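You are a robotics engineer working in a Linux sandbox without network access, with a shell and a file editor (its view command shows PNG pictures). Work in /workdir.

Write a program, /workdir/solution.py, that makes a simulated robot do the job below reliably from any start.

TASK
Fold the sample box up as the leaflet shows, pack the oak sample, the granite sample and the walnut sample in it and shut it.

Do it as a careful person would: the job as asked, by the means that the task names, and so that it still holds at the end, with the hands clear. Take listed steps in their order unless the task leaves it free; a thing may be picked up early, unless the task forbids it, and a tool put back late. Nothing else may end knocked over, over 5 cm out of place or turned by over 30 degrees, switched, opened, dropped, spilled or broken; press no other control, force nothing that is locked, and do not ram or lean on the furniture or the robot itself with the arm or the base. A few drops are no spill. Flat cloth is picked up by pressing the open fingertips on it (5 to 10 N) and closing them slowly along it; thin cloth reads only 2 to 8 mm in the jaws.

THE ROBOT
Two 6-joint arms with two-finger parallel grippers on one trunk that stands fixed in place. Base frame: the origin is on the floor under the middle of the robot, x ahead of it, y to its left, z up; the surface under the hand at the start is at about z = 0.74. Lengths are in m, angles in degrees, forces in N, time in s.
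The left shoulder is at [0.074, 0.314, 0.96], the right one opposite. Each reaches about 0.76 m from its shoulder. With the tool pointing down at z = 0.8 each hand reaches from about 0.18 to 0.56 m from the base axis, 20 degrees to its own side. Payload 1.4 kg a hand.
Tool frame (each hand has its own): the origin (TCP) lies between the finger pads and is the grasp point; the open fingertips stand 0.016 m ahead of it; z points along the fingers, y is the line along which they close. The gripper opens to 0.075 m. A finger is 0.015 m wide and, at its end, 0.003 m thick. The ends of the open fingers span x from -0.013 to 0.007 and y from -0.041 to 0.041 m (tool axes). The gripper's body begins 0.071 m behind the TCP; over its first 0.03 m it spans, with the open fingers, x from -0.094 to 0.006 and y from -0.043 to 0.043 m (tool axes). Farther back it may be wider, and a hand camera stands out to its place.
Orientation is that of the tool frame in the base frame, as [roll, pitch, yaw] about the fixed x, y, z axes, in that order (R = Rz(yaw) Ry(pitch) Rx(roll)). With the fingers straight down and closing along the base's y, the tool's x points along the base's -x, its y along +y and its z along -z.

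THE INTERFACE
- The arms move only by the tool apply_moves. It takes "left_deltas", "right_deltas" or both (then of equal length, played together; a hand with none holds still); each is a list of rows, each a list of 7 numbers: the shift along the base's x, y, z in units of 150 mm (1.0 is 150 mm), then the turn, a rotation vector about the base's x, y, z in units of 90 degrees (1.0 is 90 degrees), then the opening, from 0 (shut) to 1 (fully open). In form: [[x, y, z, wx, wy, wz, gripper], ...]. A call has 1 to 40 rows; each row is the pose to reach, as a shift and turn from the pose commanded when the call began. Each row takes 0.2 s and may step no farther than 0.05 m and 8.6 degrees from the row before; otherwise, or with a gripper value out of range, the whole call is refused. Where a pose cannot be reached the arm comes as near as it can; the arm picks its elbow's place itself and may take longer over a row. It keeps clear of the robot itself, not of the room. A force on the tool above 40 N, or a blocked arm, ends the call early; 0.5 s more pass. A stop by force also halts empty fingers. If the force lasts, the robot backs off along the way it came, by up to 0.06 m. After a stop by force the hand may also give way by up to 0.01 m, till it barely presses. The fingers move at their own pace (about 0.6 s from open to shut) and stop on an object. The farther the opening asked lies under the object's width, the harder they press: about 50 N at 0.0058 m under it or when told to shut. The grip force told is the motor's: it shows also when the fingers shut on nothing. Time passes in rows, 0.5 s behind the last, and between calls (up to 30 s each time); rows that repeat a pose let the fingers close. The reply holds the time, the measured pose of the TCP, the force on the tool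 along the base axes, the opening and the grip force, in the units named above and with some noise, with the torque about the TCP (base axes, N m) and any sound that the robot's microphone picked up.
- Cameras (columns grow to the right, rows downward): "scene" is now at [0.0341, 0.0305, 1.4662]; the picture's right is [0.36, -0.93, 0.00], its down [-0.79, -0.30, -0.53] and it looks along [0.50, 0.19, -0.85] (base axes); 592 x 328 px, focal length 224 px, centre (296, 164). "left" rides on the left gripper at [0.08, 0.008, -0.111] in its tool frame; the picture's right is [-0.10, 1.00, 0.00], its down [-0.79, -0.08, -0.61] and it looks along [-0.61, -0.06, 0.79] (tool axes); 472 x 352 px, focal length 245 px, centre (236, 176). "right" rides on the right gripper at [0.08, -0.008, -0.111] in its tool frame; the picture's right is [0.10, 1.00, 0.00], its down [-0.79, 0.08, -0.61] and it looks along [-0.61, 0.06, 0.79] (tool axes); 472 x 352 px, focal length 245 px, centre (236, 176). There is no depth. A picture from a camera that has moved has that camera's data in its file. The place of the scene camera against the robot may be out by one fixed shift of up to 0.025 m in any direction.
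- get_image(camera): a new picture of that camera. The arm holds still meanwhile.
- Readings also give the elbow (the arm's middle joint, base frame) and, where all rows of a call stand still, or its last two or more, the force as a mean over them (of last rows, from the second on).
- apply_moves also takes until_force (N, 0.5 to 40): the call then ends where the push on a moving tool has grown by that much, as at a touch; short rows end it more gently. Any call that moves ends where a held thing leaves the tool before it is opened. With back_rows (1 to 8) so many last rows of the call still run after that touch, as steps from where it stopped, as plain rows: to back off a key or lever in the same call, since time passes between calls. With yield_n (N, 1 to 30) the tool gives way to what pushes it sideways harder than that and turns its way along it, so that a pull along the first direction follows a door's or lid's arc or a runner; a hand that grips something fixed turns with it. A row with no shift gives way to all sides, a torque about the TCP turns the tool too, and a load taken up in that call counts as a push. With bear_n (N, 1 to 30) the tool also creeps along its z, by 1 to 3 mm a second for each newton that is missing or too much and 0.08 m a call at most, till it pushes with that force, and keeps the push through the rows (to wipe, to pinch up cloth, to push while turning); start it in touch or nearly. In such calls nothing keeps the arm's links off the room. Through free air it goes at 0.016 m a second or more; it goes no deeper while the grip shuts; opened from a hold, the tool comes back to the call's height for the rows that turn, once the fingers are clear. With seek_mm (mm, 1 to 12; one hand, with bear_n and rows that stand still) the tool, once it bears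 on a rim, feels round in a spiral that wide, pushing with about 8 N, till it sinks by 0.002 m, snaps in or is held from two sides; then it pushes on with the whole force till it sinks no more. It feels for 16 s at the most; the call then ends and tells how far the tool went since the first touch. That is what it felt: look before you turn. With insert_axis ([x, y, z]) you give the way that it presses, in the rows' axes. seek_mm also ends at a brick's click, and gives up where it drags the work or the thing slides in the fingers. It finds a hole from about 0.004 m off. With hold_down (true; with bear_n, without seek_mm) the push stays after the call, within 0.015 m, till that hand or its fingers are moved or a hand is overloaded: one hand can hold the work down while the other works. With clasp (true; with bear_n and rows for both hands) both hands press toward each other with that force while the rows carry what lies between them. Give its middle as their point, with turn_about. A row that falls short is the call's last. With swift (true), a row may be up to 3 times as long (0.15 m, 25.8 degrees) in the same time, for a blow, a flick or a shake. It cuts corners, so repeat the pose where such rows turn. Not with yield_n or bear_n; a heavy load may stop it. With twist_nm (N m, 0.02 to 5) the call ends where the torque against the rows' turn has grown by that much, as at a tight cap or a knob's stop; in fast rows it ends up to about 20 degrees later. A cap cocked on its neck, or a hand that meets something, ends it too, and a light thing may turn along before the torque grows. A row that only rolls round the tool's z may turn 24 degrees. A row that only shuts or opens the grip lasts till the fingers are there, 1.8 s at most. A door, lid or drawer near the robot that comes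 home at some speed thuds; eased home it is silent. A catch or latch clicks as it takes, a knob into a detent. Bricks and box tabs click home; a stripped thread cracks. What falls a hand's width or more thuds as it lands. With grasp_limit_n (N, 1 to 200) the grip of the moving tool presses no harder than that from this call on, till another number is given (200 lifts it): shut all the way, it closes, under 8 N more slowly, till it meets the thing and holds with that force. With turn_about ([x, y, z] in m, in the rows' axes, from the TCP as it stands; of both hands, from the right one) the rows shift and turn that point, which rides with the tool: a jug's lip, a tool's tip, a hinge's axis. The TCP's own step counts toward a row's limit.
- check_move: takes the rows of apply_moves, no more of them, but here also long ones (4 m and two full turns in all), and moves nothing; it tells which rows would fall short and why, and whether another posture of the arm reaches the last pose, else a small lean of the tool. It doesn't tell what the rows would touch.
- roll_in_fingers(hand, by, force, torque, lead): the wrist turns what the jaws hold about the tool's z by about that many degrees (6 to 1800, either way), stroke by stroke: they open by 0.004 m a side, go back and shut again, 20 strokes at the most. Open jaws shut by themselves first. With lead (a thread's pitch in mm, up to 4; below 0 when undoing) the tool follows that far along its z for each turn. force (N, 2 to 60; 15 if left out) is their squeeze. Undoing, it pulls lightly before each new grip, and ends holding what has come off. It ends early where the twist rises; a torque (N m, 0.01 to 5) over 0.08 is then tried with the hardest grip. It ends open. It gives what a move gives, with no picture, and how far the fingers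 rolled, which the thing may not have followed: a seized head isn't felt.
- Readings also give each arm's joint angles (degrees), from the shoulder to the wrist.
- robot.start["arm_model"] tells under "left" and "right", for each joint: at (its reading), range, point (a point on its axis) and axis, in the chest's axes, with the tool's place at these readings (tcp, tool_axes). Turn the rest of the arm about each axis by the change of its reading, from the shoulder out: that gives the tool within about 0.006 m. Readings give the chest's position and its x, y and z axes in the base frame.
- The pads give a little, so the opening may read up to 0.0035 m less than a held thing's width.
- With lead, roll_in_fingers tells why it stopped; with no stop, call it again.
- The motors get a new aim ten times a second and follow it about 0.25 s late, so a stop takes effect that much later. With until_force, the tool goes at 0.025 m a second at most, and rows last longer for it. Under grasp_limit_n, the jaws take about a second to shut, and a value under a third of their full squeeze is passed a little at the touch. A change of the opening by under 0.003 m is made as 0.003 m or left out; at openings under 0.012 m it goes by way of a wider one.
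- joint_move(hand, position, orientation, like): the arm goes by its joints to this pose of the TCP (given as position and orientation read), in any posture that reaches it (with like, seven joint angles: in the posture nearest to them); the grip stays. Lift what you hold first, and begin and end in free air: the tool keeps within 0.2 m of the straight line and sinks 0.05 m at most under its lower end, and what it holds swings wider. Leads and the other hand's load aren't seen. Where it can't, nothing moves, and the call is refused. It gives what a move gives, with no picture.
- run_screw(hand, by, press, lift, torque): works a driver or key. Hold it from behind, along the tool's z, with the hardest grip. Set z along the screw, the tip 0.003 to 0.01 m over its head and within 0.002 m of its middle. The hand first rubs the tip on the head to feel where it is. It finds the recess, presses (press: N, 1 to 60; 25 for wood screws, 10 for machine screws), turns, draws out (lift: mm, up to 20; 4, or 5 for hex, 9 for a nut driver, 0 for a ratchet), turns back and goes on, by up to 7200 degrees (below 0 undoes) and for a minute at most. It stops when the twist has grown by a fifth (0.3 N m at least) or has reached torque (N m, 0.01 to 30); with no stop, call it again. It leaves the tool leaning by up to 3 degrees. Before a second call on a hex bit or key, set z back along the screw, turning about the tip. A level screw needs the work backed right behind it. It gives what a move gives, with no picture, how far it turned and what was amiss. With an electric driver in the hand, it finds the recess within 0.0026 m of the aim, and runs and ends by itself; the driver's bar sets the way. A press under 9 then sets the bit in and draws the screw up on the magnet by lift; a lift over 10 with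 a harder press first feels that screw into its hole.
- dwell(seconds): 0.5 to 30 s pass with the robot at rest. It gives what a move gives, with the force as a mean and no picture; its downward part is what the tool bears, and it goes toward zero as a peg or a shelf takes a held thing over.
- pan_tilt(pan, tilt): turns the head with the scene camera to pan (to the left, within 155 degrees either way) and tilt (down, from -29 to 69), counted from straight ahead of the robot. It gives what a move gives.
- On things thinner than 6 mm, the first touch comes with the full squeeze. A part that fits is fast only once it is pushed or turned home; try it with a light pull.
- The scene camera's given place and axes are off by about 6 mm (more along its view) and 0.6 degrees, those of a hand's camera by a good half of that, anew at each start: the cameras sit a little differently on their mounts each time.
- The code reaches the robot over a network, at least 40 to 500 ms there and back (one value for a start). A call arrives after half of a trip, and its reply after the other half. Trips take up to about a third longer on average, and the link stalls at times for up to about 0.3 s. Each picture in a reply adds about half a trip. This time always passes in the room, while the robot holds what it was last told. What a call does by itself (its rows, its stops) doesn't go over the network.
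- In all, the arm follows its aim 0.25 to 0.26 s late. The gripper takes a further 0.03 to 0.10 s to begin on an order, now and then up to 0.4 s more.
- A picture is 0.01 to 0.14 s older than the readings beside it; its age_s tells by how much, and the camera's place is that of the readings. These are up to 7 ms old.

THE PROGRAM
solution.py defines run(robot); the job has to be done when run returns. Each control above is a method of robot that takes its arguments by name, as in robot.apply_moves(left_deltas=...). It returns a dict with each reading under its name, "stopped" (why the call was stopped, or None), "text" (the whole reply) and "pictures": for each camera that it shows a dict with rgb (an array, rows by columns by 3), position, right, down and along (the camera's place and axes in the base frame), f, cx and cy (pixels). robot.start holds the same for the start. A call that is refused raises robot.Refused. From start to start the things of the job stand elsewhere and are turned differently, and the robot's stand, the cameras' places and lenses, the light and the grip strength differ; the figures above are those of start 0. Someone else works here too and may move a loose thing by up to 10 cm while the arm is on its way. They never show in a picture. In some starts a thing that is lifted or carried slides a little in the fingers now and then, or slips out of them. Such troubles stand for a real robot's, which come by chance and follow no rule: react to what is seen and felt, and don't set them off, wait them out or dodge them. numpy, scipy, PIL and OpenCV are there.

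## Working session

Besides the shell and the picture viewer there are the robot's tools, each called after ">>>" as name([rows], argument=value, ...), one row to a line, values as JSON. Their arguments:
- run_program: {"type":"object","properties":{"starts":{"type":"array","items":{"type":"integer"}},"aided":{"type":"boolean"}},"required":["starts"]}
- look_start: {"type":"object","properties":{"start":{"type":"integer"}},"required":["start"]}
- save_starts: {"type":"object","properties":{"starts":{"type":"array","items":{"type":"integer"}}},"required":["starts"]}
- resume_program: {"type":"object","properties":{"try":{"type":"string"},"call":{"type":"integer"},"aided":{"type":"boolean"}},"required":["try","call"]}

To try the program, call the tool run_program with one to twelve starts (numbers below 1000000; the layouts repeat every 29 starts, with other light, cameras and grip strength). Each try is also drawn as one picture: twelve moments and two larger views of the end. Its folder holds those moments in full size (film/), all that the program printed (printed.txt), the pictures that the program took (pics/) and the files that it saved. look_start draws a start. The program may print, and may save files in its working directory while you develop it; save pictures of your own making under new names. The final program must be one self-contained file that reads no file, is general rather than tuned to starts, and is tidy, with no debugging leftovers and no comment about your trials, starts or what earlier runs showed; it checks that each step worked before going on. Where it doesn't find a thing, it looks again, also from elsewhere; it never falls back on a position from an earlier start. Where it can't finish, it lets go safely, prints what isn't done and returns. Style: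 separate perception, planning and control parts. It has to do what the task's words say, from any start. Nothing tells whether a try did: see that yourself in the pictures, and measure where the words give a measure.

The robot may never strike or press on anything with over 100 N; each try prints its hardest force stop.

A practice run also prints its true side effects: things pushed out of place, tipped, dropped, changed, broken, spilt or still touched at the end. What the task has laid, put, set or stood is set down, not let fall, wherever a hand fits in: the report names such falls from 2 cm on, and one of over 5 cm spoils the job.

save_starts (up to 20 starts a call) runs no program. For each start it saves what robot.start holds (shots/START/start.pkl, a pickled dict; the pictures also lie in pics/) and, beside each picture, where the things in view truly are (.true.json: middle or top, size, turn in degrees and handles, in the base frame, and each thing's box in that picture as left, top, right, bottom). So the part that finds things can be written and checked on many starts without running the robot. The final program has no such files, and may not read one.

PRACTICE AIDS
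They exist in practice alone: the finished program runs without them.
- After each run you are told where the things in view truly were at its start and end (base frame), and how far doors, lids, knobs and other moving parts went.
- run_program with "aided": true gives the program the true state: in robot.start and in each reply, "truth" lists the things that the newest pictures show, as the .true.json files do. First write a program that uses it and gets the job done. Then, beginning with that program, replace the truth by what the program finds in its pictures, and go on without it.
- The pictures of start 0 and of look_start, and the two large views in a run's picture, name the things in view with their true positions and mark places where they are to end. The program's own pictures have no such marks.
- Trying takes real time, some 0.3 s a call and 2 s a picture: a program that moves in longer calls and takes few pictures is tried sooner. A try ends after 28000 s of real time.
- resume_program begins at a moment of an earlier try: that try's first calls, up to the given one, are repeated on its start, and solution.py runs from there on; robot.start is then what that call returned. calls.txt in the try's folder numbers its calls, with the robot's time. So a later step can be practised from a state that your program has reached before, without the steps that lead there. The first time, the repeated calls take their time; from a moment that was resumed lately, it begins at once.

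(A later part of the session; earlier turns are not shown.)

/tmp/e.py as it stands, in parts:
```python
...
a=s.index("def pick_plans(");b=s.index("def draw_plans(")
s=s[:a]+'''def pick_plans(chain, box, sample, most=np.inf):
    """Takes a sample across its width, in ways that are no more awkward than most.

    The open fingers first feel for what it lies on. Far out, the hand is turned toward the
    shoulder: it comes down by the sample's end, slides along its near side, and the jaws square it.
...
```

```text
truly, at the start (base frame, m): sample box middle [0.374, -0.258, 0.742], turned -112.0 degrees; oak sample middle [0.586, 0.134, 0.758], turned 170.0 degrees; sample box inside top [0.375, -0.259, 0.743], turned -112.0 degrees; granite sample middle [0.568, 0.029, 0.758], turned 170.0 degrees; walnut sample middle [0.55, -0.075, 0.758], turned 170.0 degrees; sample box front wall middle [0.28, -0.22, 0.742], turned to -0.0 degrees (shut 90.0, open 0.0); sample box right side middle [0.326, -0.375, 0.742], turned to 0.0 degrees (shut 90.0, open 0.0); sample box wall top middle [0.254, -0.21, 0.742], turned to -0.0 degrees (shut 90.0, open 0.0); sample box back wall middle [0.468, -0.296, 0.741], turned to 0.0 degrees (shut 90.0, open 0.0); sample box right front ear middle [0.232, -0.337, 0.742], turned to -0.0 degrees (shut 90.0, open 0.0); sample box inner wall middle [0.229, -0.2, 0.742], turned to -0.0 degrees (shut 90.0, open 0.0); sample box left side middle [0.421, -0.141, 0.742], turned to 0.0 degrees (shut 90.0, open 0.0); sample box right back ear middle [0.42, -0.413, 0.741], turned to 0.0 degrees (shut 90.0, open 0.0); sample box left front ear middle [0.326, -0.103, 0.743], turned to 2.0 degrees (shut 90.0, open 0.0); sample box left back ear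 middle [0.514, -0.179, 0.742], turned to 0.0 degrees (shut 90.0, open 0.0); sample box lid middle [0.557, -0.332, 0.742], turned to 0.0 degrees (shut 90.0, open 0.0)
truly, at the end (base frame, m): sample box wall top middle [0.369, -0.273, 0.791], turned to 88.8 degrees (shut 90.0, open 0.0); sample box front wall middle [0.369, -0.277, 0.766], turned to 89.4 degrees (shut 90.0, open 0.0); sample box inner wall middle [0.369, -0.27, 0.767], turned to 90.3 degrees (shut 90.0, open 0.0); sample box lid flap middle [0.368, -0.265, 0.767], turned to 85.7 degrees (shut 90.0, open 0.0); sample box left side middle [0.26, -0.212, 0.766], turned to 89.7 degrees (shut 90.0, open 0.0); sample box left lid wing middle [0.264, -0.207, 0.77], turned to 90.9 degrees (shut 90.0, open 0.0); sample box lid middle [0.36, -0.193, 0.789], turned to 94.0 degrees (shut 90.0, open 0.0); orange work t-shirt middle [0.342, 0.059, 0.752], its own corners (two of the hem, then the upper outer ends) [[0.298, 0.216, 0.747], [0.388, 0.214, 0.754], [0.44, 0.112, 0.75], [0.242, 0.114, 0.75]], the middle of its top edge [0.349, 0.235, 0.742], 26% lying open; sample box right side middle [0.462, -0.189, 0.766], turned to 89.7 degrees (shut 90.0, open 0.0); sample box back wall middle [0.352, -0.123, 0.766], turned to 87.5 degrees (shut 90.0, open 0.0)
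truly, parts that move: sample box front wall turns from 90 (shut) to 0 (open) degrees: -0 at the start, -0 to 99.2 on the way, 89.4 at the end; sample box right side turns from 90 (shut) to 0 (open) degrees: 0 at the start, 0 to 92 on the way, 89.7 at the end; sample box wall top turns from 90 (shut) to 0 (open) degrees: -0 at the start, -0.1 to 97.2 on the way, 88.8 at the end; sample box back wall turns from 90 (shut) to 0 (open) degrees: 0 at the start, -1.4 to 90.5 on the way, 87.5 at the end; sample box right front ear turns from 90 (shut) to 0 (open) degrees: -0 at the start, -7.5 to 167.5 on the way, 89.6 at the end; sample box inner wall turns from 90 (shut) to 0 (open) degrees: -0 at the start, -0.1 to 109.8 on the way, 90.3 at the end; sample box left side turns from 90 (shut) to 0 (open) degrees: 0 at the start, 0 to 96.2 on the way, 89.7 at the end; sample box right back ear turns from 90 (shut) to 0 (open) degrees: 0 at the start, -7.6 to 162.2 on the way, 85.7 at the end

start 218: the program ran to its end; ended at 1774 s after 805 calls; force stops 1, the hardest at 40 N; side effects: none; picture: runs/110_start218/film.png
truly, at the start (base frame, m): sample box middle [0.41, -0.218, 0.741], turned -98.0 degrees; oak sample middle [0.559, 0.187, 0.758], turned -172.0 degrees; sample box inside top [0.411, -0.219, 0.743], turned -98.0 degrees; granite sample middle [0.574, 0.081, 0.758], turned -172.0 degrees; walnut sample middle [0.588, -0.024, 0.758], turned -172.0 degrees; sample box front wall middle [0.309, -0.205, 0.741], turned to -0.0 degrees (shut 90.0, open 0.0); sample box wall top middle [0.281, -0.202, 0.741], turned to -0.0 degrees (shut 90.0, open 0.0); sample box inner wall middle [0.254, -0.198, 0.741], turned to -0.0 degrees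 (shut 90.0, open 0.0); sample box right side middle [0.393, -0.343, 0.741], turned to 0.0 degrees (shut 90.0, open 0.0); sample box left side middle [0.426, -0.093, 0.741], turned to 0.0 degrees (shut 90.0, open 0.0); orange work t-shirt middle [0.337, 0.123, 0.751], its own corners (two of the hem, then the upper outer ends) [[0.292, 0.28, 0.749], [0.384, 0.28, 0.75], [0.437, 0.178, 0.75], [0.236, 0.178, 0.75]], the middle of its top edge [0.337, 0.306, 0.742], 28% lying open; sample box right front ear middle [0.291, -0.33, 0.741], turned to -0.0 degrees (shut 90.0, open 0.0); sample box back wall middle [0.51, -0.232, 0.741], turned to -0.0 degrees (shut 90.0, open 0.0); sample box left front ear middle [0.324, -0.08, 0.741], turned to -0.0 degrees (shut 90.0, open 0.0); sample box right back ear middle [0.493, -0.356, 0.741], turned to 0.0 degrees (shut 90.0, open 0.0); sample box left back ear middle [0.526, -0.107, 0.741], turned to 0.0 degrees (shut 90.0, open 0.0)
truly, at the end (base frame, m): sample box inside top [0.332, -0.154, 0.743], turned 6.0 degrees; walnut sample middle [0.278, -0.158, 0.752], turned -173.0 degrees; orange work t-shirt middle [0.337, 0.123, 0.751], its own corners (two of the hem, then the upper outer ends) [[0.292, 0.28, 0.749], [0.384, 0.28, 0.75], [0.437, 0.178, 0.75], [0.236, 0.178, 0.75]], the middle of its top edge [0.337, 0.306, 0.742], 28% lying open; sample box wall top middle [0.34, -0.229, 0.791], turned to 88.9 degrees (shut 90.0, open 0.0); sample box front wall middle [0.34, -0.232, 0.766], turned to 89.4 degrees (shut 90.0, open 0.0); sample box inner wall middle [0.34, -0.225, 0.767], turned to 90.2 degrees (shut 90.0, open 0.0); sample box lid flap middle [0.339, -0.22, 0.764], turned to 84.6 degrees (shut 90.0, open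 0.0); sample box left side middle [0.231, -0.167, 0.766], turned to 89.7 degrees (shut 90.0, open 0.0); sample box lid middle [0.331, -0.149, 0.787], turned to 95.1 degrees (shut 90.0, open 0.0); sample box right side middle [0.433, -0.145, 0.766], turned to 89.7 degrees (shut 90.0, open 0.0)
truly, parts that move: sample box front wall turns from 90 (shut) to 0 (open) degrees: -0 at the start, -0 to 93 on the way, 89.4 at the end; sample box wall top turns from 90 (shut) to 0 (open) degrees: -0 at the start, -0 to 98.2 on the way, 88.9 at the end; sample box inner wall turns from 90 (shut) to 0 (open) degrees: -0 at the start, -0 to 109.5 on the way, 90.2 at the end; sample box right side turns from 90 (shut) to 0 (open) degrees: 0 at the start, 0 to 93.6 on the way, 89.7 at the end; sample box left side turns from 90 (shut) to 0 (open) degrees: 0 at the start, 0 to 96.1 on the way, 89.7 at the end; sample box right front ear turns from 90 (shut) to 0 (open) degrees: -0 at the start, -8 to 160.5 on the way, 89.6 at the end; sample box back wall turns from 90 (shut) to 0 (open) degrees: -0 at the start, -0.5 to 90.5 on the way, 87.6 at the end; sample box left front ear turns from 90 (shut) to 0 (open) degrees: -0 at the start, -9.7 to 161.4 on the way, 89.6 at the end

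start 219: the program ran to its end; ended at 1368 s after 688 calls; force stops 0; side effects: none; picture: runs/110_start219/film.png
truly, at the start (base frame, m): sample box middle [0.463, -0.272, 0.741], turned -109.0 degrees; oak sample middle [0.569, 0.176, 0.758], turned -180.0 degrees; sample box inside top [0.465, -0.273, 0.743], turned -109.0 degrees; granite sample middle [0.57, 0.07, 0.758], turned -180.0 degrees; walnut sample middle [0.571, -0.036, 0.758], turned -180.0 degrees; sample box inner wall middle [0.316, -0.221, 0.741], turned to -0.0 degrees (shut 90.0, open 0.0); sample box wall top middle [0.341, -0.23, 0.741], turned to -0.0 degrees (shut 90.0, open 0.0); sample box front wall middle [0.368, -0.239, 0.741], turned to -0.0 degrees (shut 90.0, open 0.0); sample box right front ear middle [0.325, -0.358, 0.741], turned to -0.0 degrees (shut 90.0, open 0.0); sample box left front ear middle [0.408, -0.12, 0.741], turned to -0.0 degrees (shut 90.0, open 0.0); sample box right side middle [0.422, -0.392, 0.741], turned to 0.0 degrees (shut 90.0, open 0.0); sample box left side middle [0.505, -0.153, 0.741], turned to 0.0 degrees (shut 90.0, open 0.0); sample box back wall middle [0.559, -0.306, 0.741], turned to -0.0 degrees (shut 90.0, open 0.0); sample box right back ear middle [0.517, -0.424, 0.741], turned to 0.0 degrees (shut 90.0, open 0.0); sample box left back ear middle [0.6, -0.186, 0.741], turned to 0.0 degrees (shut 90.0, open 0.0); orange work t-shirt middle [0.387, 0.073, 0.751], its own corners (two of the hem, then the upper outer ends) [[0.342, 0.23, 0.749], [0.434, 0.23, 0.75], [0.487, 0.128, 0.75], [0.286, 0.128, 0.75]], the middle of its top edge [0.387, 0.256, 0.742], 28% lying open
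truly, at the end (base frame, m): sample box inside top [0.339, -0.208, 0.743], turned 0.0 degrees; sample box wall top middle [0.339, -0.283, 0.791], turned to 89.1 degrees (shut 90.0, open 0.0); sample box front wall middle [0.339, -0.286, 0.766], turned to 89.4 degrees (shut 90.0, open 0.0); sample box inner wall middle [0.339, -0.279, 0.767], turned to 90.1 degrees (shut 90.0, open 0.0); sample box lid flap middle [0.339, -0.275, 0.767], turned to 85.7 degrees (shut 90.0, open 0.0); sample box lid middle [0.339, -0.202, 0.789], turned to 94.0 degrees (shut 90.0, open 0.0); sample box left side middle [0.238, -0.209, 0.766], turned to 89.6 degrees (shut 90.0, open 0.0); sample box left lid wing middle [0.243, -0.205, 0.77], turned to 90.4 degrees (shut 90.0, open 0.0); orange work t-shirt middle [0.387, 0.073, 0.751], its own corners (two of the hem, then the upper outer ends) [[0.342, 0.23, 0.749], [0.434, 0.23, 0.75], [0.487, 0.128, 0.75], [0.286, 0.128, 0.75]], the middle of its top edge [0.387, 0.256, 0.742], 28% lying open; sample box right side middle [0.441, -0.21, 0.766], turned to 90.7 degrees (shut 90.0, open 0.0); sample box back wall middle [0.34, -0.132, 0.766], turned to 87.5 degrees (shut 90.0, open 0.0)
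truly, parts that move: sample box inner wall turns from 90 (shut) to 0 (open) degrees: -0 at the start, -0 to 108.6 on the way, 90.1 at the end; sample box wall top turns from 90 (shut) to 0 (open) degrees: -0 at the start, -0 to 96.9 on the way, 89.1 at the end; sample box front wall turns from 90 (shut) to 0 (open) degrees: -0 at the start, -1.5 to 90.9 on the way, 89.4 at the end; sample box right front ear turns from 90 (shut) to 0 (open) degrees: -0 at the start, -10.5 to 164.4 on the way, 89.6 at the end; sample box left front ear turns from 90 (shut) to 0 (open) degrees: -0 at the start, -11.2 to 162.4 on the way, 89.6 at the end; sample box right side turns from 90 (shut) to 0 (open) degrees: 0 at the start, 0 to 103 on the way, 90.7 at the end; sample box left side turns from 90 (shut) to 0 (open) degrees: 0 at the start, 0 to 96.9 on the way, 89.6 at the end; sample box back wall turns from 90 (shut) to 0 (open) degrees: -0 at the start, -0.1 to 90.6 on the way, 87.5 at the end

start 220: the program ran to its end; ended at 1305 s after 630 calls; force stops 0; side effects: none; picture: runs/110_start220/film.png
truly, at the start (base frame, m): sample box middle [0.45, -0.129, 0.741], turned -120.0 degrees; oak sample middle [0.626, 0.288, 0.758], turned 178.0 degrees; sample box inside top [0.452, -0.13, 0.743], turned -120.0 degrees; granite sample middle [0.623, 0.182, 0.758], turned 178.0 degrees; walnut sample middle [0.619, 0.076, 0.758], turned 178.0 degrees; sample box right front ear middle [0.298, -0.186, 0.741], turned to -0.0 degrees (shut 90.0, open 0.0); sample box right side middle [0.386, -0.238, 0.741], turned to 0.0 degrees (shut 90.0, open 0.0); sample box front wall middle [0.363, -0.078, 0.741], turned to -0.0 degrees (shut 90.0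, open 0.0); sample box wall top middle [0.339, -0.064, 0.741], turned to -0.0 degrees (shut 90.0, open 0.0); sample box inner wall middle [0.315, -0.05, 0.741], turned to -0.0 degrees (shut 90.0, open 0.0); orange work t-shirt middle [0.437, 0.223, 0.751], its own corners (two of the hem, then the upper outer ends) [[0.392, 0.38, 0.749], [0.484, 0.38, 0.75], [0.537, 0.278, 0.75], [0.336, 0.278, 0.75]], the middle of its top edge [0.437, 0.406, 0.742], 28% lying open; sample box left front ear middle [0.426, 0.031, 0.741], turned to -0.0 degrees (shut 90.0, open 0.0); sample box right back ear middle [0.473, -0.289, 0.741], turned to 0.0 degrees (shut 90.0, open 0.0); sample box back wall middle [0.538, -0.181, 0.741], turned to -0.0 degrees (shut 90.0, open 0.0); sample box left side middle [0.514, -0.021, 0.741], turned to 0.0 degrees (shut 90.0, open 0.0); sample box right lid wing middle [0.565, -0.331, 0.741], turned to 0.0 degrees (shut 90.0, open 0.0)
truly, at the end (base frame, m): sample box middle [0.372, -0.173, 0.741], turned 2.0 degrees; oak sample middle [0.431, -0.153, 0.752], turned 2.0 degrees; sample box inside top [0.371, -0.171, 0.743], turned 2.0 degrees; granite sample middle [0.381, -0.176, 0.752], turned -178.0 degrees; walnut sample middle [0.317, -0.188, 0.752], turned -179.0 degrees; orange work t-shirt middle [0.437, 0.223, 0.751], its own corners (two of the hem, then the upper outer ends) [[0.392, 0.38, 0.749], [0.484, 0.38, 0.75], [0.537, 0.278, 0.75], [0.336, 0.278, 0.75]], the middle of its top edge [0.437, 0.406, 0.742], 28% lying open; sample box wall top middle [0.375, -0.246, 0.791], turned to 88.5 degrees (shut 90.0, open 0.0); sample box left front ear middle [0.302, -0.249, 0.766], turned to 89.6 degrees (shut 90.0, open 0.0); sample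 box front wall middle [0.375, -0.249, 0.766], turned to 89.4 degrees (shut 90.0, open 0.0); sample box inner wall middle [0.375, -0.242, 0.767], turned to 90.7 degrees (shut 90.0, open 0.0); sample box lid flap middle [0.374, -0.238, 0.764], turned to 85.0 degrees (shut 90.0, open 0.0); sample box left side middle [0.27, -0.177, 0.766], turned to 89.6 degrees (shut 90.0, open 0.0); sample box left lid wing middle [0.275, -0.172, 0.768], turned to 90.5 degrees (shut 90.0, open 0.0); sample box lid middle [0.371, -0.166, 0.787], turned to 94.7 degrees (shut 90.0, open 0.0); sample box right side middle [0.472, -0.168, 0.766], turned to 91.4 degrees (shut 90.0, open 0.0); sample box left back ear middle [0.294, -0.102, 0.766], turned to 89.4 degrees (shut 90.0, open 0.0)
truly, parts that move: sample box right front ear turns from 90 (shut) to 0 (open) degrees: -0 at the start, -10.5 to 160.7 on the way, 89.6 at the end; sample box right side turns from 90 (shut) to 0 (open) degrees: 0 at the start, 0 to 94.9 on the way, 91.4 at the end; sample box front wall turns from 90 (shut) to 0 (open) degrees: -0 at the start, -0.1 to 90.8 on the way, 89.4 at the end; sample box wall top turns from 90 (shut) to 0 (open) degrees: -0 at the start, -0.6 to 98.2 on the way, 88.5 at the end; sample box inner wall turns from 90 (shut) to 0 (open) degrees: -0 at the start, -0.8 to 110.4 on the way, 90.7 at the end; sample box left front ear turns from 90 (shut) to 0 (open) degrees: -0 at the start, -10 to 156.6 on the way, 89.6 at the end; sample box right back ear turns from 90 (shut) to 0 (open) degrees: 0 at the start, -10.5 to 163.7 on the way, 89.5 at the end; sample box back wall turns from 90 (shut) to 0 (open) degrees: -0 at the start, -0.1 to 90.6 on the way, 87.9 at the end

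start 221: the program ran to its end; ended at 1336 s after 626 calls; force stops 0; side effects: none; picture: runs/110_start221/film.png
truly, at the start (base frame, m): sample box middle [0.494, -0.195, 0.741], turned -125.0 degrees; oak sample middle [0.572, 0.264, 0.758], turned -174.0 degrees; sample box inside top [0.496, -0.196, 0.743], turned -125.0 degrees; granite sample middle [0.583, 0.159, 0.758], turned -174.0 degrees; walnut sample middle [0.593, 0.053, 0.758], turned -174.0 degrees; sample box inner wall middle [0.366, -0.106, 0.741], turned to -0.0 degrees (shut 90.0, open 0.0); orange work t-shirt middle [0.387, 0.173, 0.751], its own corners (two of the hem, then the upper outer ends) [[0.342, 0.33, 0.749], [0.434, 0.33, 0.75], [0.487, 0.228, 0.75], [0.286, 0.228, 0.75]], the middle of its top edge [0.387, 0.356, 0.742], 28% lying open; sample box wall top middle [0.388, -0.121, 0.741], turned to -0.0 degrees (shut 90.0, open 0.0); sample box front wall middle [0.411, -0.137, 0.741], turned to -0.0 degrees (shut 90.0, open 0.0); sample box right front ear middle [0.338, -0.24, 0.741], turned to -0.0 degrees (shut 90.0, open 0.0); sample box left front ear middle [0.482, -0.033, 0.741], turned to -0.0 degrees (shut 90.0, open 0.0); sample box right side middle [0.423, -0.299, 0.741], turned to 0.0 degrees (shut 90.0, open 0.0); sample box left side middle [0.566, -0.091, 0.741], turned to 0.0 degrees (shut 90.0, open 0.0); sample board middle [0.583, 0.159, 0.744], turned -174.0 degrees; sample box back wall middle [0.578, -0.252, 0.741], turned to -0.0 degrees (shut 90.0, open 0.0); sample box right back ear middle [0.506, -0.356, 0.741], turned to 0.0 degrees (shut 90.0, open 0.0)
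truly, at the end (base frame, m): sample box middle [0.337, -0.16, 0.741], turned 1.0 degrees; oak sample middle [0.397, -0.155, 0.752], turned -179.0 degrees; sample box inside top [0.337, -0.158, 0.743], turned 1.0 degrees; granite sample middle [0.34, -0.159, 0.752], turned -178.0 degrees; walnut sample middle [0.279, -0.161, 0.752], turned -179.0 degrees; sample box wall top middle [0.338, -0.233, 0.791], turned to 89.4 degrees (shut 90.0, open 0.0); orange work t-shirt middle [0.387, 0.173, 0.751], its own corners (two of the hem, then the upper outer ends) [[0.342, 0.33, 0.749], [0.434, 0.33, 0.75], [0.487, 0.228, 0.75], [0.286, 0.228, 0.75]], the middle of its top edge [0.387, 0.356, 0.742], 28% lying open; sample box front wall middle [0.338, -0.237, 0.766], turned to 89.4 degrees (shut 90.0, open 0.0); sample box inner wall middle [0.338, -0.229, 0.767], turned to 89.8 degrees (shut 90.0, open 0.0); sample box lid flap middle [0.338, -0.225, 0.77], turned to 87.0 degrees (shut 90.0, open 0.0); sample box left lid wing middle [0.24, -0.157, 0.772], turned to 90.4 degrees (shut 90.0, open 0.0); sample box left side middle [0.236, -0.161, 0.766], turned to 89.7 degrees (shut 90.0, open 0.0); sample box lid middle [0.337, -0.153, 0.79], turned to 92.6 degrees (shut 90.0, open 0.0); sample box right side middle [0.439, -0.159, 0.766], turned to 89.7 degrees (shut 90.0, open 0.0); sample box left back ear middle [0.263, -0.087, 0.766], turned to 89.4 degrees (shut 90.0, open 0.0); sample box back wall middle [0.337, -0.082, 0.766], turned to 87.4 degrees (shut 90.0, open 0.0)
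truly, parts that move: sample box inner wall turns from 90 (shut) to 0 (open) degrees: -0 at the start, -0.7 to 109.9 on the way, 89.8 at the end; sample box wall top turns from 90 (shut) to 0 (open) degrees: -0 at the start, -0.5 to 98 on the way, 89.4 at the end; sample box front wall turns from 90 (shut) to 0 (open) degrees: -0 at the start, -0 to 90.8 on the way, 89.4 at the end; sample box right front ear turns from 90 (shut) to 0 (open) degrees: -0 at the start, -13.7 to 163.2 on the way, 89.6 at the end; sample box left front ear turns from 90 (shut) to 0 (open) degrees: -0 at the start, -11.5 to 159.9 on the way, 89.6 at the end; sample box right side turns from 90 (shut) to 0 (open) degrees: 0 at the start, 0 to 92.4 on the way, 89.7 at the end; sample box left side turns from 90 (shut) to 0 (open) degrees: 0 at the start, 0 to 96.1 on the way, 89.7 at the end; sample box back wall turns from 90 (shut) to 0 (open) degrees: -0 at the start, -0.4 to 90.5 on the way, 87.4 at the end

start 222: the program ran to its end; ended at 1645 s after 764 calls; force stops 0; side effects: none; picture: runs/110_start222/film.png
truly, at the start (base frame, m): sample box middle [0.313, -0.259, 0.741], turned -107.0 degrees; oak sample middle [0.563, 0.139, 0.758], turned 177.0 degrees; sample box inside top [0.314, -0.259, 0.743], turned -107.0 degrees; granite sample middle [0.557, 0.033, 0.758], turned 177.0 degrees; walnut sample middle [0.551, -0.073, 0.758], turned 177.0 degrees; sample box back wall middle [0.41, -0.288, 0.741], turned to -0.0 degrees (shut 90.0, open 0.0); sample box right side middle [0.276, -0.379, 0.741], turned to 0.0 degrees (shut 90.0, open 0.0); sample box front wall middle [0.216, -0.229, 0.741], turned to -0.0 degrees (shut 90.0, open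 0.0); sample box left side middle [0.35, -0.138, 0.741], turned to 0.0 degrees (shut 90.0, open 0.0); sample box right back ear middle [0.372, -0.409, 0.741], turned to 0.0 degrees (shut 90.0, open 0.0); sample box wall top middle [0.189, -0.221, 0.741], turned to -0.0 degrees (shut 90.0, open 0.0); sample box left back ear middle [0.446, -0.168, 0.741], turned to 0.0 degrees (shut 90.0, open 0.0); sample box right front ear middle [0.178, -0.349, 0.741], turned to -0.0 degrees (shut 90.0, open 0.0); sample box inner wall middle [0.163, -0.213, 0.741], turned to -0.0 degrees (shut 90.0, open 0.0); sample box lid middle [0.501, -0.316, 0.741], turned to 0.0 degrees (shut 90.0, open 0.0); sample box left front ear middle [0.252, -0.108, 0.741], turned to -0.0 degrees (shut 90.0, open 0.0)
truly, at the end (base frame, m): sample box wall top middle [0.351, -0.275, 0.791], turned to 89.4 degrees (shut 90.0, open 0.0); sample box front wall middle [0.352, -0.278, 0.766], turned to 89.4 degrees (shut 90.0, open 0.0); sample box inner wall middle [0.351, -0.271, 0.767], turned to 89.8 degrees (shut 90.0, open 0.0); sample box lid flap middle [0.35, -0.267, 0.764], turned to 84.8 degrees (shut 90.0, open 0.0); sample box left side middle [0.242, -0.214, 0.766], turned to 89.7 degrees (shut 90.0, open 0.0); sample box left lid wing middle [0.247, -0.208, 0.769], turned to 93.0 degrees (shut 90.0, open 0.0); sample box lid middle [0.342, -0.195, 0.787], turned to 94.9 degrees (shut 90.0, open 0.0); orange work t-shirt middle [0.338, 0.056, 0.752], its own corners (two of the hem, then the upper outer ends) [[0.288, 0.209, 0.748], [0.378, 0.214, 0.749], [0.436, 0.114, 0.75], [0.238, 0.104, 0.749]], the middle of its top edge [0.329, 0.234, 0.742], 27% lying open; sample box right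 side middle [0.444, -0.191, 0.766], turned to 89.7 degrees (shut 90.0, open 0.0); sample box back wall middle [0.334, -0.125, 0.766], turned to 87.6 degrees (shut 90.0, open 0.0)
truly, parts that move: sample box back wall turns from 90 (shut) to 0 (open) degrees: -0 at the start, -1.1 to 90.5 on the way, 87.6 at the end; sample box right side turns from 90 (shut) to 0 (open) degrees: 0 at the start, 0 to 105.6 on the way, 89.7 at the end; sample box front wall turns from 90 (shut) to 0 (open) degrees: -0 at the start, -1.5 to 93.5 on the way, 89.4 at the end; sample box left side turns from 90 (shut) to 0 (open) degrees: 0 at the start, 0 to 92.6 on the way, 89.7 at the end; sample box right back ear turns from 90 (shut) to 0 (open) degrees: 0 at the start, -9.4 to 160.1 on the way, 85.6 at the end; sample box wall top turns from 90 (shut) to 0 (open) degrees: -0 at the start, -0 to 98.4 on the way, 89.4 at the end; sample box left back ear turns from 90 (shut) to 0 (open) degrees: 0 at the start, -11.2 to 159.4 on the way, 89.4 at the end; sample box right front ear turns from 90 (shut) to 0 (open) degrees: -0 at the start, -9.2 to 166 on the way, 89.6 at the end

start 223: the program ran to its end; ended at 1333 s after 616 calls; force stops 0; side effects: none; picture: runs/110_start223/film.png
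truly, at the start (base frame, m): sample box middle [0.422, -0.232, 0.741], turned -109.0 degrees; oak sample middle [0.572, 0.22, 0.758], turned 179.0 degrees; sample box inside top [0.423, -0.233, 0.743], turned -109.0 degrees; granite sample middle [0.57, 0.114, 0.758], turned 179.0 degrees; walnut sample middle [0.568, 0.008, 0.758], turned 179.0 degrees; sample box front wall middle [0.326, -0.199, 0.741], turned to -0.0 degrees (shut 90.0, open 0.0); sample box wall top middle [0.3, -0.189, 0.741], turned to -0.0 degrees (shut 90.0, open 0.0); sample box inner wall middle [0.274, -0.18, 0.741], turned to -0.0 degrees (shut 90.0, open 0.0); sample box left front ear middle [0.367, -0.079, 0.741], turned to -0.0 degrees (shut 90.0, open 0.0); sample box left side middle [0.463, -0.113, 0.741], turned to 0.0 degrees (shut 90.0, open 0.0); sample box right front ear middle [0.283, -0.317, 0.741], turned to -0.0 degrees (shut 90.0, open 0.0); orange work t-shirt middle [0.387, 0.123, 0.751], its own corners (two of the hem, then the upper outer ends) [[0.342, 0.28, 0.749], [0.434, 0.28, 0.75], [0.487, 0.178, 0.75], [0.286, 0.178, 0.75]], the middle of its top edge [0.387, 0.306, 0.742], 28% lying open; sample box right side middle [0.38, -0.351, 0.741], turned to 0.0 degrees (shut 90.0, open 0.0); sample box back wall middle [0.517, -0.265, 0.741], turned to -0.0 degrees (shut 90.0, open 0.0); sample box left back ear middle [0.558, -0.146, 0.741], turned to 0.0 degrees (shut 90.0, open 0.0); sample box right back ear middle [0.475, -0.384, 0.741], turned to 0.0 degrees (shut 90.0, open 0.0)
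truly, at the end (base frame, m): sample box middle [0.338, -0.159, 0.741], turned -1.0 degrees; oak sample middle [0.398, -0.157, 0.752], turned -180.0 degrees; granite sample middle [0.347, -0.164, 0.752], turned -180.0 degrees; walnut sample middle [0.283, -0.155, 0.752], turned 180.0 degrees; sample box wall top middle [0.337, -0.233, 0.791], turned to 90.0 degrees (shut 90.0, open 0.0); sample box front wall middle [0.337, -0.236, 0.766], turned to 89.4 degrees (shut 90.0, open 0.0); orange work t-shirt middle [0.387, 0.122, 0.75], its own corners (two of the hem, then the upper outer ends) [[0.342, 0.28, 0.748], [0.434, 0.28, 0.75], [0.487, 0.178, 0.75], [0.286, 0.178, 0.75]], the middle of its top edge [0.387, 0.306, 0.742], 28% lying open; sample box inner wall middle [0.337, -0.229, 0.766], turned to 89.1 degrees (shut 90.0, open 0.0); sample box lid flap middle [0.337, -0.225, 0.769], turned to 86.5 degrees (shut 90.0, open 0.0); sample box right front ear middle [0.409, -0.234, 0.766], turned to 89.6 degrees (shut 90.0, open 0.0); sample box lid middle [0.338, -0.152, 0.79], turned to 93.1 degrees (shut 90.0, open 0.0); sample box left side middle [0.237, -0.158, 0.766], turned to 89.7 degrees (shut 90.0, open 0.0); sample box left lid wing middle [0.242, -0.154, 0.771], turned to 90.2 degrees (shut 90.0, open 0.0); sample box right lid wing middle [0.435, -0.157, 0.771], turned to 90.8 degrees (shut 90.0, open 0.0); sample box right side middle [0.44, -0.161, 0.766], turned to 90.6 degrees (shut 90.0, open 0.0)
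truly, parts that move: sample box front wall turns from 90 (shut) to 0 (open) degrees: -0 at the start, -0.2 to 91.2 on the way, 89.4 at the end; sample box wall top turns from 90 (shut) to 0 (open) degrees: -0 at the start, -0 to 98.2 on the way, 90 at the end; sample box inner wall turns from 90 (shut) to 0 (open) degrees: -0 at the start, -0 to 109.5 on the way, 89.1 at the end; sample box left front ear turns from 90 (shut) to 0 (open) degrees: -0 at the start, -11.2 to 161 on the way, 89.6 at the end; sample box left side turns from 90 (shut) to 0 (open) degrees: 0 at the start, 0 to 94.7 on the way, 89.7 at the end; sample box right front ear turns from 90 (shut) to 0 (open) degrees: -0 at the start, -10.5 to 165.3 on the way, 89.6 at the end; sample box right side turns from 90 (shut) to 0 (open) degrees: 0 at the start, 0 to 92 on the way, 90.6 at the end; sample box back wall turns from 90 (shut) to 0 (open) degrees: -0 at the start, -0.3 to 90.6 on the way, 87.4 at the end
```

```bash
cd /workdir; cat runs/110_start212/calls.txt; ls runs/110_start212/pics runs/110_start213/film; cat v/pics.py; cat v/last.py
```

```text
1 2.7 s apply_moves
2 5.7 s apply_moves
3 7.2 s pan_tilt
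4 7.5 s get_image
5 11.1 s apply_moves
6 11.4 s get_image
7 13.8 s apply_moves
8 14.1 s get_image
9 17.4 s apply_moves
10 21.1 s apply_moves
11 22.2 s apply_moves
12 23.5 s pan_tilt
13 23.8 s get_image
14 27.3 s apply_moves
15 27.6 s get_image
16 29.9 s apply_moves
17 30.2 s get_image
18 33.5 s apply_moves
19 37.2 s apply_moves
20 38.4 s apply_moves
21 39.6 s pan_tilt
22 40.0 s get_image
23 43.4 s apply_moves
24 43.7 s get_image
25 46.1 s apply_moves
26 46.4 s get_image
27 49.7 s apply_moves
28 53.3 s apply_moves
29 54.5 s apply_moves
runs/110_start212/pics:
000_left.json
000_left.png
000_right.json
000_right.png
000_scene.json
000_scene.png
005_scene.json
005_scene.png
007_right.json
007_right.png
010_right.json
010_right.png
016_scene.json
016_scene.png
018_right.json
018_right.png
021_right.json
021_right.png
027_scene.json
027_scene.png
029_right.json
029_right.png
032_right.json
032_right.png

runs/110_start213/film:
00_0s.png
01_47s.png
02_81s.png
03_139s.png
04_233s.png
05_331s.png
06_518s.png
07_678s.png
08_841s.png
09_1044s.png
10_1224s.png
11_1479s.png
import glob,os,cv2,sys,numpy as np
ims=[]
for a in sys.argv[2:]:
    r,ns=a.split(':')
    for n in ns.split(','):
        f=glob.glob(f'runs/{r}*/pics/{int(n):03d}_*.png')[0]
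        i=cv2.imread(f); i=(255*(i/255.)**0.75).astype('u1')
        i=i[::-1,::-1].copy() if 'scene' not in f else cv2.resize(i[60:280,110:405],(472,352),interpolation=cv2.INTER_CUBIC)
        cv2.putText(i,r[-3:]+' '+os.path.basename(f)[:-4],(3,18),0,0.6,(0,255,255),2); ims.append(i)
c=int(sys.argv[1])
while len(ims)%c: ims.append(ims[0]*0)
cv2.imwrite('v/a.png',np.vstack([np.hstack(ims[k:k+c]) for k in range(0,len(ims),c)]))
import glob,os,cv2,sys,numpy as np
r,n,x0,x1,y0,y1=sys.argv[1],*map(int,sys.argv[2:7])
fs=sorted(glob.glob(f'runs/{r}*/pics/*scene.png'),key=lambda f:int(os.path.basename(f).split('_')[0]))[-n:]
ims=[cv2.resize((255*(cv2.imread(f)/255.)**.75).astype('u1')[y0:y1,x0:x1],(600,600*(y1-y0)//(x1-x0)),interpolation=cv2.INTER_CUBIC) for f in fs]
for i,f in zip(ims,fs): cv2.putText(i,os.path.basename(f),(3,18),0,0.6,(0,255,255),2)
while len(ims)%3: ims.append(ims[0]*0)
cv2.imwrite('v/a.png',np.vstack([np.hstack(ims[k:k+3]) for k in range(0,len(ims),3)]))
```

View /workdir/runs/110_start212/film.png

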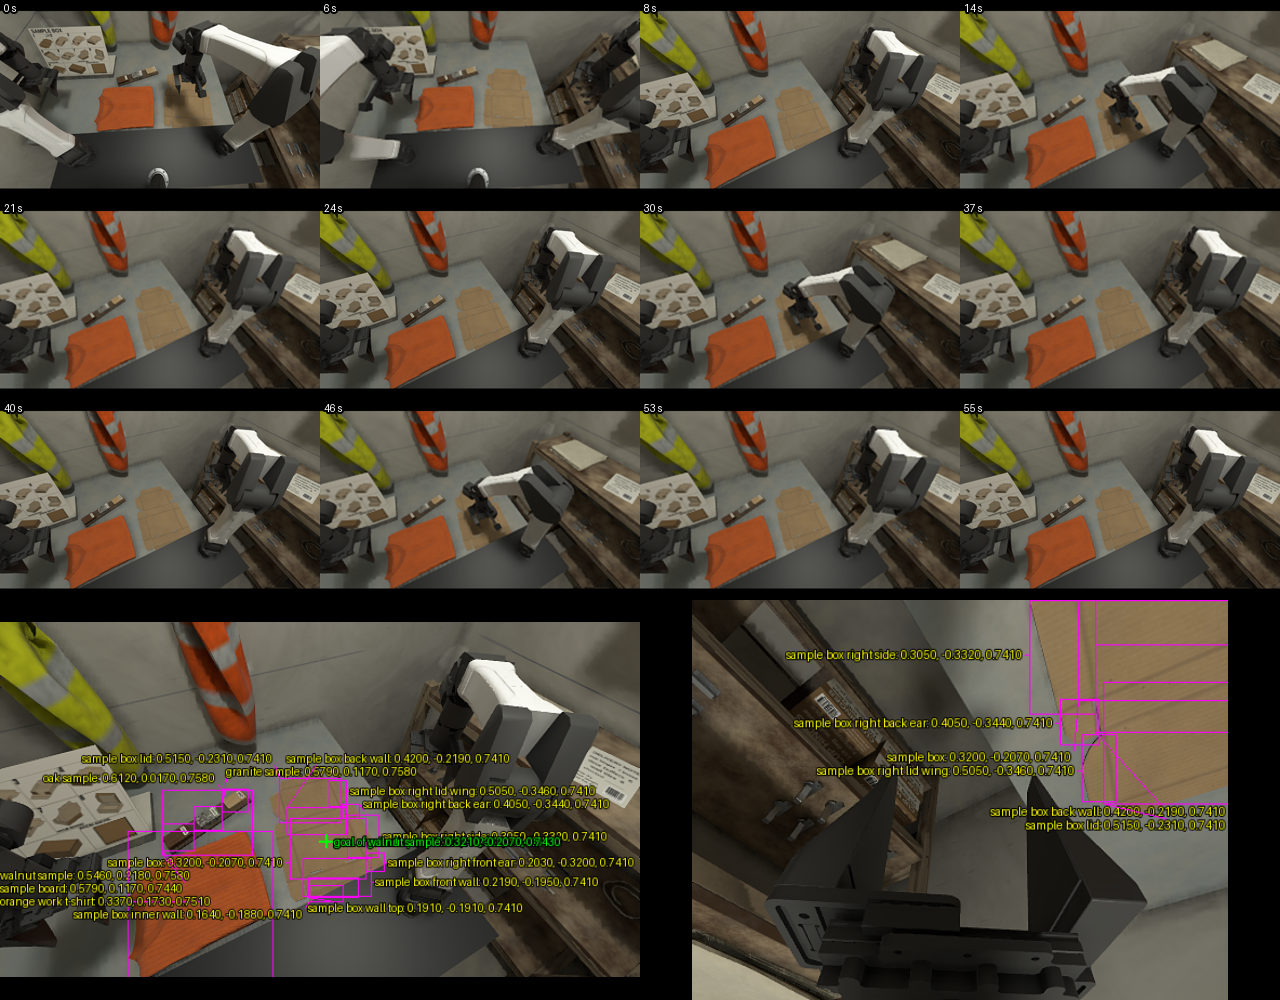

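```bash
cd /workdir; cat > v/ends.py <<'EOF'
"""for each run: last picture taken over the open tray, and the last close view of the shut box"""
import glob,os,cv2,sys,numpy as np
rows=[]
for d in sorted(glob.glob(f'runs/{sys.argv[1]}_start*'))[int(sys.argv[2]):int(sys.argv[3])]:
    fs=sorted(glob.glob(d+'/pics/*.png'),key=lambda f:int(os.path.basename(f).split('_')[0]))
    ims=[]
    for f in (fs[-4],fs[-2],fs[-1]):
        i=(255*(cv2.imread(f)/255.)**.75).astype('u1')[::-1,::-1].copy();i=cv2.resize(i,(330,246))
        cv2.putText(i,d[-3:]+' '+os.path.basename(f)[:-4],(3,16),0,0.5,(0,255,255),1);ims.append(i)
    rows.append(np.hstack(ims))
if len(rows)%2: rows.append(rows[0]*0)
cv2.imwrite('v/a.png',np.vstack([np.hstack(rows[k:k+2]) for k in range(0,len(rows),2)]))
EOF
python3 v/ends.py 110 1 12; grep -n "def calibrate_arm" -A48 prog/p2_see.py
```

```text
388:def calibrate_arm(chain, pictures, box, slack):
389-    """Offsets of the joints, the stand and the camera, from the hand's pictures of the box.
390-
391-    Returns them with the box as the corrected arm sees it, or None if the pictures disagree.
392-    """
393-    def placed(x):
394-        return Box(box.pose @ nudge([x[18], x[19], 0, 0, 0, x[20]]), box.angles)
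395-
396-    def camera(x, picture):
397-        return chain.corrected(x).forward(picture.q)[0] @ picture.mount @ nudge(x[12:18])
398-
399-    def residuals(x):
400-        cameras = [weight @ offset(inverse(camera(x, picture)) @ placed(x).pose @ seen)
401-                   for picture, seen, weight in views]
402-        fingers = first.pixels(apply(inverse(first.mount @ nudge(x[12:18])), FINGER_ENDS)) - ends
403-        return np.r_[np.ravel(cameras), fingers.ravel() / 0.4, x / spread]
404-
405-    if len(pictures) < 5:
406-        return None
407-    ends, first = find_finger_ends(pictures), pictures[0]
408-    spread, x = np.r_[ARM_SPREAD, slack, slack, slack / 5], np.zeros(21)
409-    for reach in (80, 12, 5):
410-        views = []
411-        for picture in pictures:
412-            picture.T = camera(x, picture)
413-            fit = fit_camera(picture, placed(x), reach)
414-            if convincing(fit):
415-                doubt = fit.doubt[-6:, -6:] + np.diag([0.7] * 3 + [0.15] * 3) ** 2
416-                views.append((picture, inverse(placed(x).pose) @ fit.cameras[0],
417-                              np.linalg.cholesky(np.linalg.inv(doubt)).T))
418-        best = least_squares(residuals, x, loss='soft_l1', f_scale=2)
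419-        x = best.x
420-    errors = np.sqrt((best.fun[:6 * len(views)].reshape(-1, 6) ** 2).mean(1))
421-    if (errors < 3.5).sum() < max(5, 0.7 * len(views)):
422-        return None
423-    return x[:18], placed(x)
424-
425-
```

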